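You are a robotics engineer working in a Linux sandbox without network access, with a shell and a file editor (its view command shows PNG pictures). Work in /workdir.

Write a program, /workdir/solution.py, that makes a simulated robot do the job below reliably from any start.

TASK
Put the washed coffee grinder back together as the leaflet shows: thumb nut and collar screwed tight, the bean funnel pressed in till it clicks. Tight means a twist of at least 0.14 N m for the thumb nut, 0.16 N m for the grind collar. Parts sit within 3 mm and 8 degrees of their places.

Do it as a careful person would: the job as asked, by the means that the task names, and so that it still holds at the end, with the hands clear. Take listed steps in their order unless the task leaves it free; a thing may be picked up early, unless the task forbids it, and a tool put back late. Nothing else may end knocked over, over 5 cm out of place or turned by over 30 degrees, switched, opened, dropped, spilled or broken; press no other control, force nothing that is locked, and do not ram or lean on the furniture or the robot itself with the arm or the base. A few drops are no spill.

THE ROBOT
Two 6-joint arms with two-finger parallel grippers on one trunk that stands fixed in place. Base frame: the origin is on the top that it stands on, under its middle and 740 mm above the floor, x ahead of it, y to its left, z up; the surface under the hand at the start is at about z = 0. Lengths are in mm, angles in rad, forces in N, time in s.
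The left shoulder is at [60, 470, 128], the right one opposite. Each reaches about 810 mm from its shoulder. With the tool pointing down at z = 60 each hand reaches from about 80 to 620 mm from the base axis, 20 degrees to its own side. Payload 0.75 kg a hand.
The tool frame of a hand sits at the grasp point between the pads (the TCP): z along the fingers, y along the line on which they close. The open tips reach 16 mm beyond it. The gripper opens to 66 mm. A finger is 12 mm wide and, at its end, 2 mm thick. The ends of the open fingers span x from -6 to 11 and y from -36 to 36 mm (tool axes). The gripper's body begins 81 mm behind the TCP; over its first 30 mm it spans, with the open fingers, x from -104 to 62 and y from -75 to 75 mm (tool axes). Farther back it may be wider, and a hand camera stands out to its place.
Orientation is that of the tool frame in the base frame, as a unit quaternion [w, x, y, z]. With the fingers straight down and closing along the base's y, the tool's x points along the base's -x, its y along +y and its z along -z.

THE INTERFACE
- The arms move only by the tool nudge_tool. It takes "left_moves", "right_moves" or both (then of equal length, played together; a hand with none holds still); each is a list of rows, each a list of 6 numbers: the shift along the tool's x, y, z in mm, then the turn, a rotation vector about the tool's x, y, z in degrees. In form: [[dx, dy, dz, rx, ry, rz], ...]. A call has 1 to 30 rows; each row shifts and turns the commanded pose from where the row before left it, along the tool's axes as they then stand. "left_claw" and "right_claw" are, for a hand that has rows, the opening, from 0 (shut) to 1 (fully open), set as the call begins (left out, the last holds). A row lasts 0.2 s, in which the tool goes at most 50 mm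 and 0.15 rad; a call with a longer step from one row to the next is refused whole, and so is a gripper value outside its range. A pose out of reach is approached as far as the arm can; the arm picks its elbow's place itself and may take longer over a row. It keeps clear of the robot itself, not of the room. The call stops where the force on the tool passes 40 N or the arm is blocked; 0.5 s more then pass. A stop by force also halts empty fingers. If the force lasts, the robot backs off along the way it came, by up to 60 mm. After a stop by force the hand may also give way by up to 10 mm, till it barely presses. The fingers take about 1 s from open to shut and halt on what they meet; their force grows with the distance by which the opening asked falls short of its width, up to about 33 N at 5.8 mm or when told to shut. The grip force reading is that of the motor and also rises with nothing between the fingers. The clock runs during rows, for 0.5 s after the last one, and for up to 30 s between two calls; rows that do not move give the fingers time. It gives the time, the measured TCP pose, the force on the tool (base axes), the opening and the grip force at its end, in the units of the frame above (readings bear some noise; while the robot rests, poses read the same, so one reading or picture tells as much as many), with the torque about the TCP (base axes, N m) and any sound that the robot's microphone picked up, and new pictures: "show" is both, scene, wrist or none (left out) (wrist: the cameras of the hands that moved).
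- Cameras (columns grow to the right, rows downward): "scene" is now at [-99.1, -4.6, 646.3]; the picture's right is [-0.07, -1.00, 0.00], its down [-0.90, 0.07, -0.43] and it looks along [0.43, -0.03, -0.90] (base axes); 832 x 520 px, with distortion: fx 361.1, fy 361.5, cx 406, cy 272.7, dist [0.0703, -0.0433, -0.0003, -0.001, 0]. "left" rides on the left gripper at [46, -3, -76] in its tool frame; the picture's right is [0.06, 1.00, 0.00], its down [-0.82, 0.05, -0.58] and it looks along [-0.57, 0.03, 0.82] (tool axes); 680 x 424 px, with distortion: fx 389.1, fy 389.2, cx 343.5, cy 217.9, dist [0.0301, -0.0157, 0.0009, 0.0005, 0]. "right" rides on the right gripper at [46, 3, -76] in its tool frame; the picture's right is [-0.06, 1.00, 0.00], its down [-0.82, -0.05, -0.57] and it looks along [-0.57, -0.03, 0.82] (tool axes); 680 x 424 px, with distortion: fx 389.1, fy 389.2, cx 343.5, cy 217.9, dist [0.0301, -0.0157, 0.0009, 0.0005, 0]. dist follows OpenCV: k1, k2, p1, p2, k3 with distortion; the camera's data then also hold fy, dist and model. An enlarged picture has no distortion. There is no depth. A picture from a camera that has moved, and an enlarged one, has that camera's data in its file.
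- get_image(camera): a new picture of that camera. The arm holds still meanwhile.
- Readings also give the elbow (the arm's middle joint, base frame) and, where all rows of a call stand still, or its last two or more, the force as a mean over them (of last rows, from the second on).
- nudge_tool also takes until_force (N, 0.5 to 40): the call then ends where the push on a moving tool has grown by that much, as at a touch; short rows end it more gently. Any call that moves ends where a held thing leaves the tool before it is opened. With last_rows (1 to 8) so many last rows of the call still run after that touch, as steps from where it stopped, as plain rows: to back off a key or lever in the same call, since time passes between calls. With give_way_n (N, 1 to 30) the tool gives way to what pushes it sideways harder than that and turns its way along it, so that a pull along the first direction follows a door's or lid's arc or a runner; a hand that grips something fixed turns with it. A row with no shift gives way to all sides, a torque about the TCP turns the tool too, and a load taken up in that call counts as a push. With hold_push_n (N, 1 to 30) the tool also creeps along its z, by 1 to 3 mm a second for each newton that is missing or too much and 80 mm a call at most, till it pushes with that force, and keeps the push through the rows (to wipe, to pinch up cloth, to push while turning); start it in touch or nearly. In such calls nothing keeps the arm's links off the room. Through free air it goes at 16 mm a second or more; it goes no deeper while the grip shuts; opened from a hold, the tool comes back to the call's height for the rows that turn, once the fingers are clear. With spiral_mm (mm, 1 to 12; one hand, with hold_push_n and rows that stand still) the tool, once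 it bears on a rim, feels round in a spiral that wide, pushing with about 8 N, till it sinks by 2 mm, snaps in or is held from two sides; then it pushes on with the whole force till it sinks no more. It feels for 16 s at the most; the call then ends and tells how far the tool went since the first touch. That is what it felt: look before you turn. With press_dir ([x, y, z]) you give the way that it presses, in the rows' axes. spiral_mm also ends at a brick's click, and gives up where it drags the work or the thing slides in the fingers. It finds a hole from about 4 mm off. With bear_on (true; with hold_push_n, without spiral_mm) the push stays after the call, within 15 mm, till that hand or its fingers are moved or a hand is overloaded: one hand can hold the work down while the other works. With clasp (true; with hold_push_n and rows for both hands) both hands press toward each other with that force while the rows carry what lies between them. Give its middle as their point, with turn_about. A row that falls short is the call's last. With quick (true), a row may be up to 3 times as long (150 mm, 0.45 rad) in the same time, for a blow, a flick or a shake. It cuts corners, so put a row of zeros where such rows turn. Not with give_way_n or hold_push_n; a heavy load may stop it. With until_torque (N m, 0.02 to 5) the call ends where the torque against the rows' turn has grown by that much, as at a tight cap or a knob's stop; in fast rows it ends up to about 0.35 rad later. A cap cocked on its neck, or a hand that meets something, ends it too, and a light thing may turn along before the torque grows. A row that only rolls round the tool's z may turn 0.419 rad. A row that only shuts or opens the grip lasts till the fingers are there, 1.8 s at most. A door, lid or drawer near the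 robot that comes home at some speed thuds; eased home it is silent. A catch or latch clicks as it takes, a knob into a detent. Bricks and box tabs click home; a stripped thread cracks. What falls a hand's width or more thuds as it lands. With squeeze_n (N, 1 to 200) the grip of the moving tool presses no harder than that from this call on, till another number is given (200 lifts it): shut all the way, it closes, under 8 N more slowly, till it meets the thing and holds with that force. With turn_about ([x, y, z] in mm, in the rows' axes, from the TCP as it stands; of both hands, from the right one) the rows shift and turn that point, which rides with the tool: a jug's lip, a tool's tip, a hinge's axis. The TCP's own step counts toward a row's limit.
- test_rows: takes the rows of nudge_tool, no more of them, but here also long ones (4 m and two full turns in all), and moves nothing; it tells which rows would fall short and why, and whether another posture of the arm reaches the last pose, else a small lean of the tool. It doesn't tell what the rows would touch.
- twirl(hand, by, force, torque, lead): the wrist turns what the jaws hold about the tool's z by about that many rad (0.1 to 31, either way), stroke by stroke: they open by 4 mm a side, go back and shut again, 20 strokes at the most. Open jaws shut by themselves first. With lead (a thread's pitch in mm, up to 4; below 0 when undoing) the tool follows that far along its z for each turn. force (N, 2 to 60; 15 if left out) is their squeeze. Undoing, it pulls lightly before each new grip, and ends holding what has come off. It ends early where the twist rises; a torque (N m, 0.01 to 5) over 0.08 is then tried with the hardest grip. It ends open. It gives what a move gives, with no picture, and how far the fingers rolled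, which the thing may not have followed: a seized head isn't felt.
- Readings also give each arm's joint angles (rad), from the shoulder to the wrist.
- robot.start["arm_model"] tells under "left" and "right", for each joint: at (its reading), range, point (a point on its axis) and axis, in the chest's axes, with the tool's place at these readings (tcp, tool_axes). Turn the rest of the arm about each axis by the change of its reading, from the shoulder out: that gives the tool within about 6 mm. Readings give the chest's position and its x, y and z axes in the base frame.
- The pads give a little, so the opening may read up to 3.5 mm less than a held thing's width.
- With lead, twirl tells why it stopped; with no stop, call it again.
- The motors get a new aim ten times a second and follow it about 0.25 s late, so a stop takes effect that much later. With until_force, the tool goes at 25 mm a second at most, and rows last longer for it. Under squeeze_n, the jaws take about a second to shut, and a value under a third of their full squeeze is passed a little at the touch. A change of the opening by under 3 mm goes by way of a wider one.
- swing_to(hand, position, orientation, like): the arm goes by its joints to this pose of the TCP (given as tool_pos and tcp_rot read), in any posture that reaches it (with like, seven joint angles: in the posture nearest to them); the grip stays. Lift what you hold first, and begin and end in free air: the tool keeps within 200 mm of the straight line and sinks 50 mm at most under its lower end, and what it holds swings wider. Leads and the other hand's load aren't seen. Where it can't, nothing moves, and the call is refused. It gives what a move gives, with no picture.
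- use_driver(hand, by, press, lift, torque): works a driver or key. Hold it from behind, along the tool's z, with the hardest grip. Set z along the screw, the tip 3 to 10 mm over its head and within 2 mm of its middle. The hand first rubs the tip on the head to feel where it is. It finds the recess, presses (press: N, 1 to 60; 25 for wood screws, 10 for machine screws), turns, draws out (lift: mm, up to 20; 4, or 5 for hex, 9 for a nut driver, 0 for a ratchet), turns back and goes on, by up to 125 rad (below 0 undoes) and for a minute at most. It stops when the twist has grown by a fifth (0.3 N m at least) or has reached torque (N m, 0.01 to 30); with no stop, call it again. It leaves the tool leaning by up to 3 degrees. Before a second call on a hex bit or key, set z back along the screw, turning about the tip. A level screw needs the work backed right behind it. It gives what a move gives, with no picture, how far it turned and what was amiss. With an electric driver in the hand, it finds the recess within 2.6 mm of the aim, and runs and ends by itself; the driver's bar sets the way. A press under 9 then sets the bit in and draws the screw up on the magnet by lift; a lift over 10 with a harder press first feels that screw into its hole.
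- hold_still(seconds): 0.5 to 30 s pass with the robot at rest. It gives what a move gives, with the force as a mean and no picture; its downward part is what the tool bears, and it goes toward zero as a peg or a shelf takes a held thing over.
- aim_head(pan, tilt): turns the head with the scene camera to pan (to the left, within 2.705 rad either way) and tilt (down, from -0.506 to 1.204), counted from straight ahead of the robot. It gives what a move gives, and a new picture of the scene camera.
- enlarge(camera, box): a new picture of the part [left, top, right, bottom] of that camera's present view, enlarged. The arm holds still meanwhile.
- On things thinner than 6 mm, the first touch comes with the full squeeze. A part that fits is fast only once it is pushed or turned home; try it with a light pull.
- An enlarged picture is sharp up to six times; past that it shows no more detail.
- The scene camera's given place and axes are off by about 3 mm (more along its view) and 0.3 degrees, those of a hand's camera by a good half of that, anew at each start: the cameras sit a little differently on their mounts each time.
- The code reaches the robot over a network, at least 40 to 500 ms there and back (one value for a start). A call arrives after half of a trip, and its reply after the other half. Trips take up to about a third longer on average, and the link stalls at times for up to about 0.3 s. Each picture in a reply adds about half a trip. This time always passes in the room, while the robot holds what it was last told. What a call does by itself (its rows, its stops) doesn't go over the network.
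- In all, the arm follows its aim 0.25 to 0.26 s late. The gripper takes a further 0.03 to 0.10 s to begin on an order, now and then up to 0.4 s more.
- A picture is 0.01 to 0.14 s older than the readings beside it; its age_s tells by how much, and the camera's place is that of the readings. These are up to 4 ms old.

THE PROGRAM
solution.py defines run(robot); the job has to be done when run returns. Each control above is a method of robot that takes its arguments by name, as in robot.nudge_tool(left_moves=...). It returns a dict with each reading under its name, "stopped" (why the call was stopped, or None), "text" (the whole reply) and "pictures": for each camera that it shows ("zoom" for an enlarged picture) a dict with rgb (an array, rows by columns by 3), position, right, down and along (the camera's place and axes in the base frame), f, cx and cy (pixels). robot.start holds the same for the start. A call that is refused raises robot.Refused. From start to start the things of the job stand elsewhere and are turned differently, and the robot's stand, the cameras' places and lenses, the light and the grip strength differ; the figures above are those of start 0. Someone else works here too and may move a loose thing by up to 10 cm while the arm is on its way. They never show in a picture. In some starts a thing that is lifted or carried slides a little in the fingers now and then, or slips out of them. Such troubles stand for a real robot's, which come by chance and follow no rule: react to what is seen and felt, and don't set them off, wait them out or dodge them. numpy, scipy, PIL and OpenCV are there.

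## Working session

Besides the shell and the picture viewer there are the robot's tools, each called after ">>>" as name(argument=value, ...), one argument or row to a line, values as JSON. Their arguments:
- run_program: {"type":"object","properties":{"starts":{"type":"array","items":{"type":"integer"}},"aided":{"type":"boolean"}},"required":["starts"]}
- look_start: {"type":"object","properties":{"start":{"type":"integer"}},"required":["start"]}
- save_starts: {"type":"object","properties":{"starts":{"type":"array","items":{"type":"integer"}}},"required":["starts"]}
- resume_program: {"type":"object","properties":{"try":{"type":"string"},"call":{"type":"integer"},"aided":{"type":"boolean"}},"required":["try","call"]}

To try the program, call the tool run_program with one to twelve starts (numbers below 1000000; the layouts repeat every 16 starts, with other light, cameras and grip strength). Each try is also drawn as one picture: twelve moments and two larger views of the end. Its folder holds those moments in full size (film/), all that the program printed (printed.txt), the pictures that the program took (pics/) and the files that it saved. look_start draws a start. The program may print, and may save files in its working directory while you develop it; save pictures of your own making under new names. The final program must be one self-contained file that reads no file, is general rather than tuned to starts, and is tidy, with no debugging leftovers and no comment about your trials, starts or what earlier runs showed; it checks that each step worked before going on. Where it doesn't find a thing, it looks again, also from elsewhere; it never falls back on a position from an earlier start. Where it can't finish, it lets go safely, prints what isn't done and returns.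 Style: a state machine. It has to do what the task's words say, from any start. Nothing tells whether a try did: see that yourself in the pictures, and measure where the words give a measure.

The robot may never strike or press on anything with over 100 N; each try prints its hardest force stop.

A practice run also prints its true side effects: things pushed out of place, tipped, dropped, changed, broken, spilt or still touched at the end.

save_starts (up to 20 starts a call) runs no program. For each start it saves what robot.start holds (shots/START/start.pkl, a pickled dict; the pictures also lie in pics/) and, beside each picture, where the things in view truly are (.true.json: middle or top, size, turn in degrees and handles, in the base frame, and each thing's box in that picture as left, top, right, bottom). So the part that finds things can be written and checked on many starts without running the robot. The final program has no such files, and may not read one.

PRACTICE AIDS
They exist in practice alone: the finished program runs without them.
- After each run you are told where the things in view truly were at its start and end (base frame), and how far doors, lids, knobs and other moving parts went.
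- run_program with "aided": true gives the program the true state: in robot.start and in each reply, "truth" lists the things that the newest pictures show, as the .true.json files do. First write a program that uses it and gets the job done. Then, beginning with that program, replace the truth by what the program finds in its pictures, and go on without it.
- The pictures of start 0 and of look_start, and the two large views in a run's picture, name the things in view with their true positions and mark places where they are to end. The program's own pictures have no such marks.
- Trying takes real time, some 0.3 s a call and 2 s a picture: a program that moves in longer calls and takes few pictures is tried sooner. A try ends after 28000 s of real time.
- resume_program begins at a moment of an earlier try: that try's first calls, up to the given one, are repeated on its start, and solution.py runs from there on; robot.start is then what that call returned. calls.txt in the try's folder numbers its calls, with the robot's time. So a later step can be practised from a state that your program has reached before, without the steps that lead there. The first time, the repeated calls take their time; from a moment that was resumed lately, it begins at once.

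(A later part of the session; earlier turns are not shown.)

```bash
cd /workdir && grep -E "stroke|more|TRUTH (thumb|grind)|=====| M |torque" runs/011_start5/printed.txt | cut -c1-210 | head -60; echo; grep -E "stroke|more| M |torque" runs/011_start10/printed.txt | cut -c1-210 | head -30
```

```text
#18 34s ===== sweeper wheel left lean 8 rest None
#27 48s ===== sweeper wheel left lean 8 rest None
#52 90s ===== cone burr left lean 8 rest None
#81 137s ===== thumb nut left lean -20 rest None
#98 166s    TRUTH thumb nut [-0.1  0. ] [192.0, 206.0] yaw -111.0 tilt 0
#99 169s    stroke -0.97 [ -0.     0.   194.13] M [0.27, -0.15, 0.02] F [4.2, -10.2, 3.1] lag [ -7. -24.   7.   7.  -8.  -6.] gap 22.6
#103 176s    TRUTH thumb nut [-0.1  0. ] [192.0, 206.0] yaw -161.0 tilt 0
#104 183s    stroke -1.73 [  0.02   0.12 194.23] M [0.21, 0.01, 0.03] F [3.1, -8.9, 1.9] lag [ -7. -20.   1.   6.  -5.  -7.] gap 22.6
#108 190s    TRUTH thumb nut [-0.1  0. ] [192.0, 206.0] yaw 106.0 tilt 0
#109 195s    stroke -1.74 [  0.06   0.17 194.15] M [0.34, 0.02, 0.07] F [5.4, -11.9, 4.1] lag [ -9. -22.   3.   9.  -3.  -6.] gap 23.7
#113 202s    TRUTH thumb nut [-0.1  0. ] [192.0, 206.0] yaw 6.0 tilt 0
#114 208s    stroke -1.75 [  0.09   0.22 194.08] M [0.36, -0.1, 0.02] F [6.7, -12.1, 2.7] lag [ -7. -21.  -1.   5.   1.   1.] gap 24.2
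#119 216s    TRUTH thumb nut [-0.1  0. ] [191.0, 205.0] yaw -94.0 tilt 0
#120 221s    stroke -1.81 [  0.11   0.24 193.81] M [0.31, 0.01, 0.06] F [6.7, -13.2, 1.8] lag [ -9. -20.  -4.  14.   5. -16.] gap 22.7
#125 230s    TRUTH thumb nut [-0.1  0. ] [191.0, 205.0] yaw 157.0 tilt 0
#126 236s    stroke -1.74 [  0.13   0.26 193.57] M [0.42, -0.13, 0.03] F [3.7, -7.9, 2.7] lag [ -7. -16. -10.   6.  -2.  -2.] gap 22.6
#133 246s    TRUTH thumb nut [-0.1  0. ] [191.0, 205.0] yaw 65.0 tilt 0
#134 250s    stroke -1.74 [  0.15   0.27 193.37] M [0.39, -0.14, 0.04] F [8.6, -15.1, 1.7] lag [ -7. -21.  -4.   8.  11.  -3.] gap 22.6
#141 262s    TRUTH thumb nut [-0.1  0. ] [191.0, 205.0] yaw -29.0 tilt 0
#142 267s    stroke -1.83 [  0.16   0.28 193.11] M [0.33, 0.02, 0.05] F [7.6, -14.5, -0.5] lag [-12. -28.  -7.  15.   0. -17.] gap 24.0
#146 274s    TRUTH thumb nut [-0.1  0. ] [190.0, 204.0] yaw -135.0 tilt 0
#147 278s    stroke -1.82 [  0.17   0.28 192.87] M [0.19, -0.07, 0.05] F [6.9, -13.4, 2.1] lag [-10. -19.  -2.  13.   6. -18.] gap 23.4
#151 287s    TRUTH thumb nut [-0.1  0. ] [190.0, 204.0] yaw 119.0 tilt 0
#152 292s    stroke -1.83 [  0.18   0.29 192.66] M [0.4, 0.02, 0.09] F [5.1, -10.3, 3.2] lag [-11. -15.  -6.  11.  -0.  -6.] gap 22.6
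#157 301s    TRUTH thumb nut [-0.1  0. ] [190.0, 204.0] yaw 18.0 tilt 0
#158 305s    stroke -1.83 [  0.19   0.29 192.36] M [0.14, -0.19, 0.03] F [6.8, -12.9, 0.7] lag [-10. -20.   2.  11.   6.  -8.] gap 23.8
#165 317s    TRUTH thumb nut [-0.1  0. ] [189.0, 203.0] yaw -88.0 tilt 0
#166 321s    stroke -1.81 [  0.19   0.29 192.33] M [0.19, -0.04, 0.09] F [7.8, -14.8, 5.6] lag [-11.  -9.   3.  12.  11. -21.] gap 23.5
#173 333s    TRUTH thumb nut [-0.1  0. ] [189.0, 203.0] yaw 164.0 tilt 0
#174 337s    stroke -1.81 [  0.21   0.29 191.97] M [-0.19, -0.2, 0.04] F [10.3, -16.5, -1.5] lag [ -9. -24.   1.  14.  20. -17.] gap 22.4
#180 347s    TRUTH thumb nut [-0.1  0. ] [189.0, 203.0] yaw 63.0 tilt 0
#181 352s    stroke -1.81 [  0.21   0.29 191.62] M [0.32, -0.04, 0.05] F [7.9, -15.4, 2.0] lag [-12. -27.   6.  15.  -2. -17.] gap 24.0
#185 360s    TRUTH thumb nut [-0.1  0. ] [189.0, 203.0] yaw -43.0 tilt 0
#186 364s    stroke -1.82 [  0.22   0.29 191.36] M [0.23, -0.14, 0.03] F [7.6, -14.8, 2.8] lag [-12. -25.  13.  14.  -8. -14.] gap 23.5
#190 373s    TRUTH thumb nut [-0.1  0. ] [188.0, 202.0] yaw -150.0 tilt 0
#191 378s    stroke -1.80 [  0.23   0.29 191.03] M [0.16, 0.07, 0.06] F [7.3, -15.3, 2.3] lag [-14. -24.   6.  19.  -1. -27.] gap 22.6
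#198 390s    TRUTH thumb nut [-0.1  0. ] [188.0, 202.0] yaw 109.0 tilt 0
#199 394s    stroke -1.81 [  0.23   0.29 190.7 ] M [0.22, -0.16, 0.01] F [9.2, -18.4, 1.2] lag [-12. -24.   5.  14.   8. -12.] gap 23.7
#205 404s    TRUTH thumb nut [-0.1  0. ] [188.0, 202.0] yaw 10.0 tilt 0
#206 409s    stroke -1.80 [  0.23   0.3  190.46] M [0.18, 0.01, 0.04] F [9.9, -18.1, 2.5] lag [-13. -25.  14.  17.   8. -21.] gap 24.0
#210 417s    TRUTH thumb nut [-0.1  0. ] [187.0, 201.0] yaw -97.0 tilt 0
#211 423s    stroke -1.70 [  0.25   0.29 190.19] M [0.2, 0.09, 0.05] F [10.7, -18.4, 1.8] lag [-14. -27.  10.  17.   6. -28.] gap 22.6
#215 431s    TRUTH thumb nut [-0.1  0. ] [187.0, 201.0] yaw 161.0 tilt 0
#216 435s    stroke -1.70 [  0.25   0.3  189.86] M [0.11, -0.08, 0.05] F [8.5, -15.2, 1.7] lag [-14. -28.  14.  17.  -2. -21.] gap 22.4
#223 446s    TRUTH thumb nut [-0.1  0. ] [187.0, 201.0] yaw 67.0 tilt 0
#224 450s    stroke -1.70 [  0.26   0.3  189.67] M [0.01, -0.05, 0.07] F [12.9, -23.6, 1.5] lag [-11. -36.  20.  11.   7. -19.] gap 22.4
#230 460s    TRUTH thumb nut [-0.1  0. ] [187.0, 201.0] yaw -24.0 tilt 0
#231 465s    stroke -1.68 [  0.28   0.3  189.4 ] M [0.21, -0.06, 0.27] F [11.4, -21.6, 2.9] lag [-11. -29.  21.  13.   7. -35.] gap 22.6
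#236 474s    TRUTH thumb nut [-0.1  0. ] [186.0, 200.0] yaw -109.0 tilt 0
   #237 nudge_tool !! {'stopped': 'stopped in row 13 (left hand): the torque grew by the amount asked; the commanded pose is now the measured one'}
#237 478s    stroke -1.05 [  0.28   0.3  189.11] M [-0.17, -0.06, -0.07] F [-1.0, 2.8, -5.9] lag [0. 0. 0. 0. 0. 0.] gap 23.7
#238 478s    TRUTH thumb nut [-0.1  0. ] [186.0, 200.0] yaw -109.0 tilt 0
#238 478s M [-0.15, -0.09, -0.06] F [-0.5, 3.0, -6.8] lag [-0. -0.  0.  1. -0. -2.] gap 23.7
#239 480s    TRUTH thumb nut [-0.1  1. ] [186.0, 201.0] yaw -109.0 tilt 0
#239 480s    more 0 roll -2.150 M [-0.39, -0.1, 0.16] F [8.1, -14.5, -0.8] lag [  0. -15.  14.  10.  13. -41.] gap 23.7
#240 481s    TRUTH thumb nut [-0.1  2. ] [187.0, 202.0] yaw -109.0 tilt 1
#240 481s    more 1 roll -2.190 M [0.08, -0.03, 0.34] F [12.5, -24.5, 1.1] lag [  2. -26.  15.   8.   4. -44.] gap 23.7
#241 482s    TRUTH thumb nut [-0.1  3. ] [188.0, 202.0] yaw -109.0 tilt 2
#241 482s    more 2 roll -2.232 M [0.11, 0.09, 0.37] F [11.0, -23.0, 1.6] lag [  2. -27.  16.  11.   2. -45.] gap 23.5
#244 487s    TRUTH thumb nut [-0.1  0. ] [186.0, 200.0] yaw -109.0 tilt 0

#41 80s    stroke -2.42 [ -0.     0.   169.51] M [-0.38, -0.23, 0.1] F [-13.1, 15.8, -11.9] lag [  1.  -0. -17.   9.   8.   3.] gap 58.1
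#47 99s    stroke -3.24 [ -0.04  -0.03 168.92] M [-0.61, -0.43, 0.14] F [-11.7, 14.2, -3.1] lag [ 3. -5.  5.  8. -3.  4.] gap 58.1
#55 119s    stroke -3.24 [ -0.2   -0.05 168.22] M [-0.47, -0.46, 0.15] F [-11.8, 14.3, -4.1] lag [ 2. -6.  5.  8. -1.  2.] gap 57.8
#65 142s    stroke -3.35 [ -0.28  -0.11 166.65] M [-0.75, -0.54, 0.1] F [-11.3, 11.9, -6.9] lag [  1. -10.   7.  11.   0.   8.] gap 57.5
#73 164s    stroke -3.43 [ -0.35  -0.19 165.19] M [-0.23, -0.43, 0.16] F [-12.0, 13.7, -7.9] lag [ 2. -8. 10.  4. -1.  1.] gap 58.1
#83 187s    stroke -3.42 [ -0.41  -0.26 163.56] M [-0.73, -0.44, 0.36] F [-12.2, 14.2, -7.4] lag [  2. -15.  12.   8.  -3. -22.] gap 57.5
   #92 nudge_tool !! {'stopped': 'stopped in row 3 (left hand): the torque grew by the amount asked; the commanded pose is now the measured one'}
#92 203s    stroke -0.13 [ -0.46  -0.32 162.01] M [-0.43, -0.21, -0.37] F [-6.0, 13.9, -3.2] lag [0. 0. 0. 0. 0. 0.] gap 58.1
#93 204s M [-0.46, -0.27, -0.42] F [-6.5, 14.4, -3.7] lag [-0. -1.  3. -0. -2. -1.] gap 58.1
#94 205s    more 0 roll 1.587 M [-0.49, -0.14, -0.07] F [0.6, 2.4, -8.6] lag [  6. -31.  11.   2.  -3. -37.] gap 58.1
#95 207s    more 1 roll 1.576 M [0.53, 0.43, 0.47] F [14.6, -23.0, 6.3] lag [  6. -31.  18.   6.  -5. -61.] gap 58.1
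#96 208s    more 2 roll 1.571 M [0.31, 0.32, 0.72] F [12.6, -22.7, 4.3] lag [  5. -36.  26.   9. -13. -92.] gap 58.1
#97 209s    more 3 roll 1.534 M [0.32, 0.17, 0.69] F [14.1, -23.2, 4.4] lag [  7. -29.  14.   9.  -0. -91.] gap 58.5
#98 210s    more 4 roll 1.487 M [0.24, 0.12, 0.59] F [14.6, -23.2, 3.2] lag [  8. -33.  21.  11.  -6. -79.] gap 58.1
#99 212s    more 5 roll 1.437 M [0.28, 0.08, 0.38] F [14.9, -23.4, 3.1] lag [  8. -29.  15.  12.   2. -66.] gap 57.8
#100 213s    more 6 roll 1.405 M [0.46, 0.19, 0.54] F [14.6, -24.3, 2.9] lag [  5. -33.  22.  10.  -5. -71.] gap 57.5
#101 214s    more 7 roll 1.388 M [0.46, 0.24, 0.72] F [14.7, -25.3, 3.5] lag [  4. -23.   3.  15.  12. -91.] gap 57.5
```

```bash
cd /workdir && sed -n '/===== bean funnel/,$p' runs/011_start10/printed.txt | cut -c1-170 | head -120; ls runs/011_start10
```

```text
#129 261s ===== bean funnel right lean 32 rest None
#130 262s    gap 20.6 -> 21.1 0.0
#132 267s    fit bean funnel  0.48 n205 s1 [-0.5  1.9  1.3  0.1  0.1  0.1]
#132 267s -- take
#134 269s    fit bean funnel  0.53 n269 s0 [-0.1  0.   0.2  0.1  0.   0.1]
#140 276s    gap 0 -> 3.1 32.7
#142 279s    fit bean funnel  0.49 n396 s0 [ 0.4  0.1 -0.2 -0.  -0.1  0.1]
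#142 279s    fit bean funnel wide 0.49 n395 s0 [ 0.4  0.2 -0.2 -0.  -0.1  0.1]
#142 279s -- carry
#143 283s -- align
#144 284s    fit bean funnel  0.60 n396 s0 [-0. -0. -0.  0.  0. -0.]
#144 284s    fit bean funnel wide 0.61 n397 s0 [-0. -0. -0.  0.  0. -0.]
#144 284s    fit grinder body  0.52 n4 s0 [-0.7 -0.7 -0.6 -0.1  0.1  0. ]
#144 284s TROUBLE the grinder is not where it was seen
Traceback (most recent call last):
  File "solution.py", line 1582, in job_run
    try: state=state()
               ~~~~~^^
  File "solution.py", line 1397, in align
    self.sight()
    ~~~~~~~~~~^^
  File "solution.py", line 1393, in sight
    raise Trouble("the grinder is not where it was seen")
<run_path>.Trouble: the grinder is not where it was seen

During handling of the above exception, another exception occurred:

Traceback (most recent call last):
  File "solution.py", line 1594, in run
    try: job_run(JOB)
         ~~~~~~~^^^^^
  File "solution.py", line 1586, in job_run
    state=RECOVER(j);continue
  File "solution.py", line 1618, in RECOVER
    if rig.held(arm) and j.gripping() and rig.where(part)[2,3]>40: raise Trouble('still held')
                                                                   ^^^^^^^^^^^^^^^^^^^^^^^^^^^
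<run_path>.Trouble: still held

calls.txt
film
film.png
log.pkl
pics
printed.txt
solution.py
```

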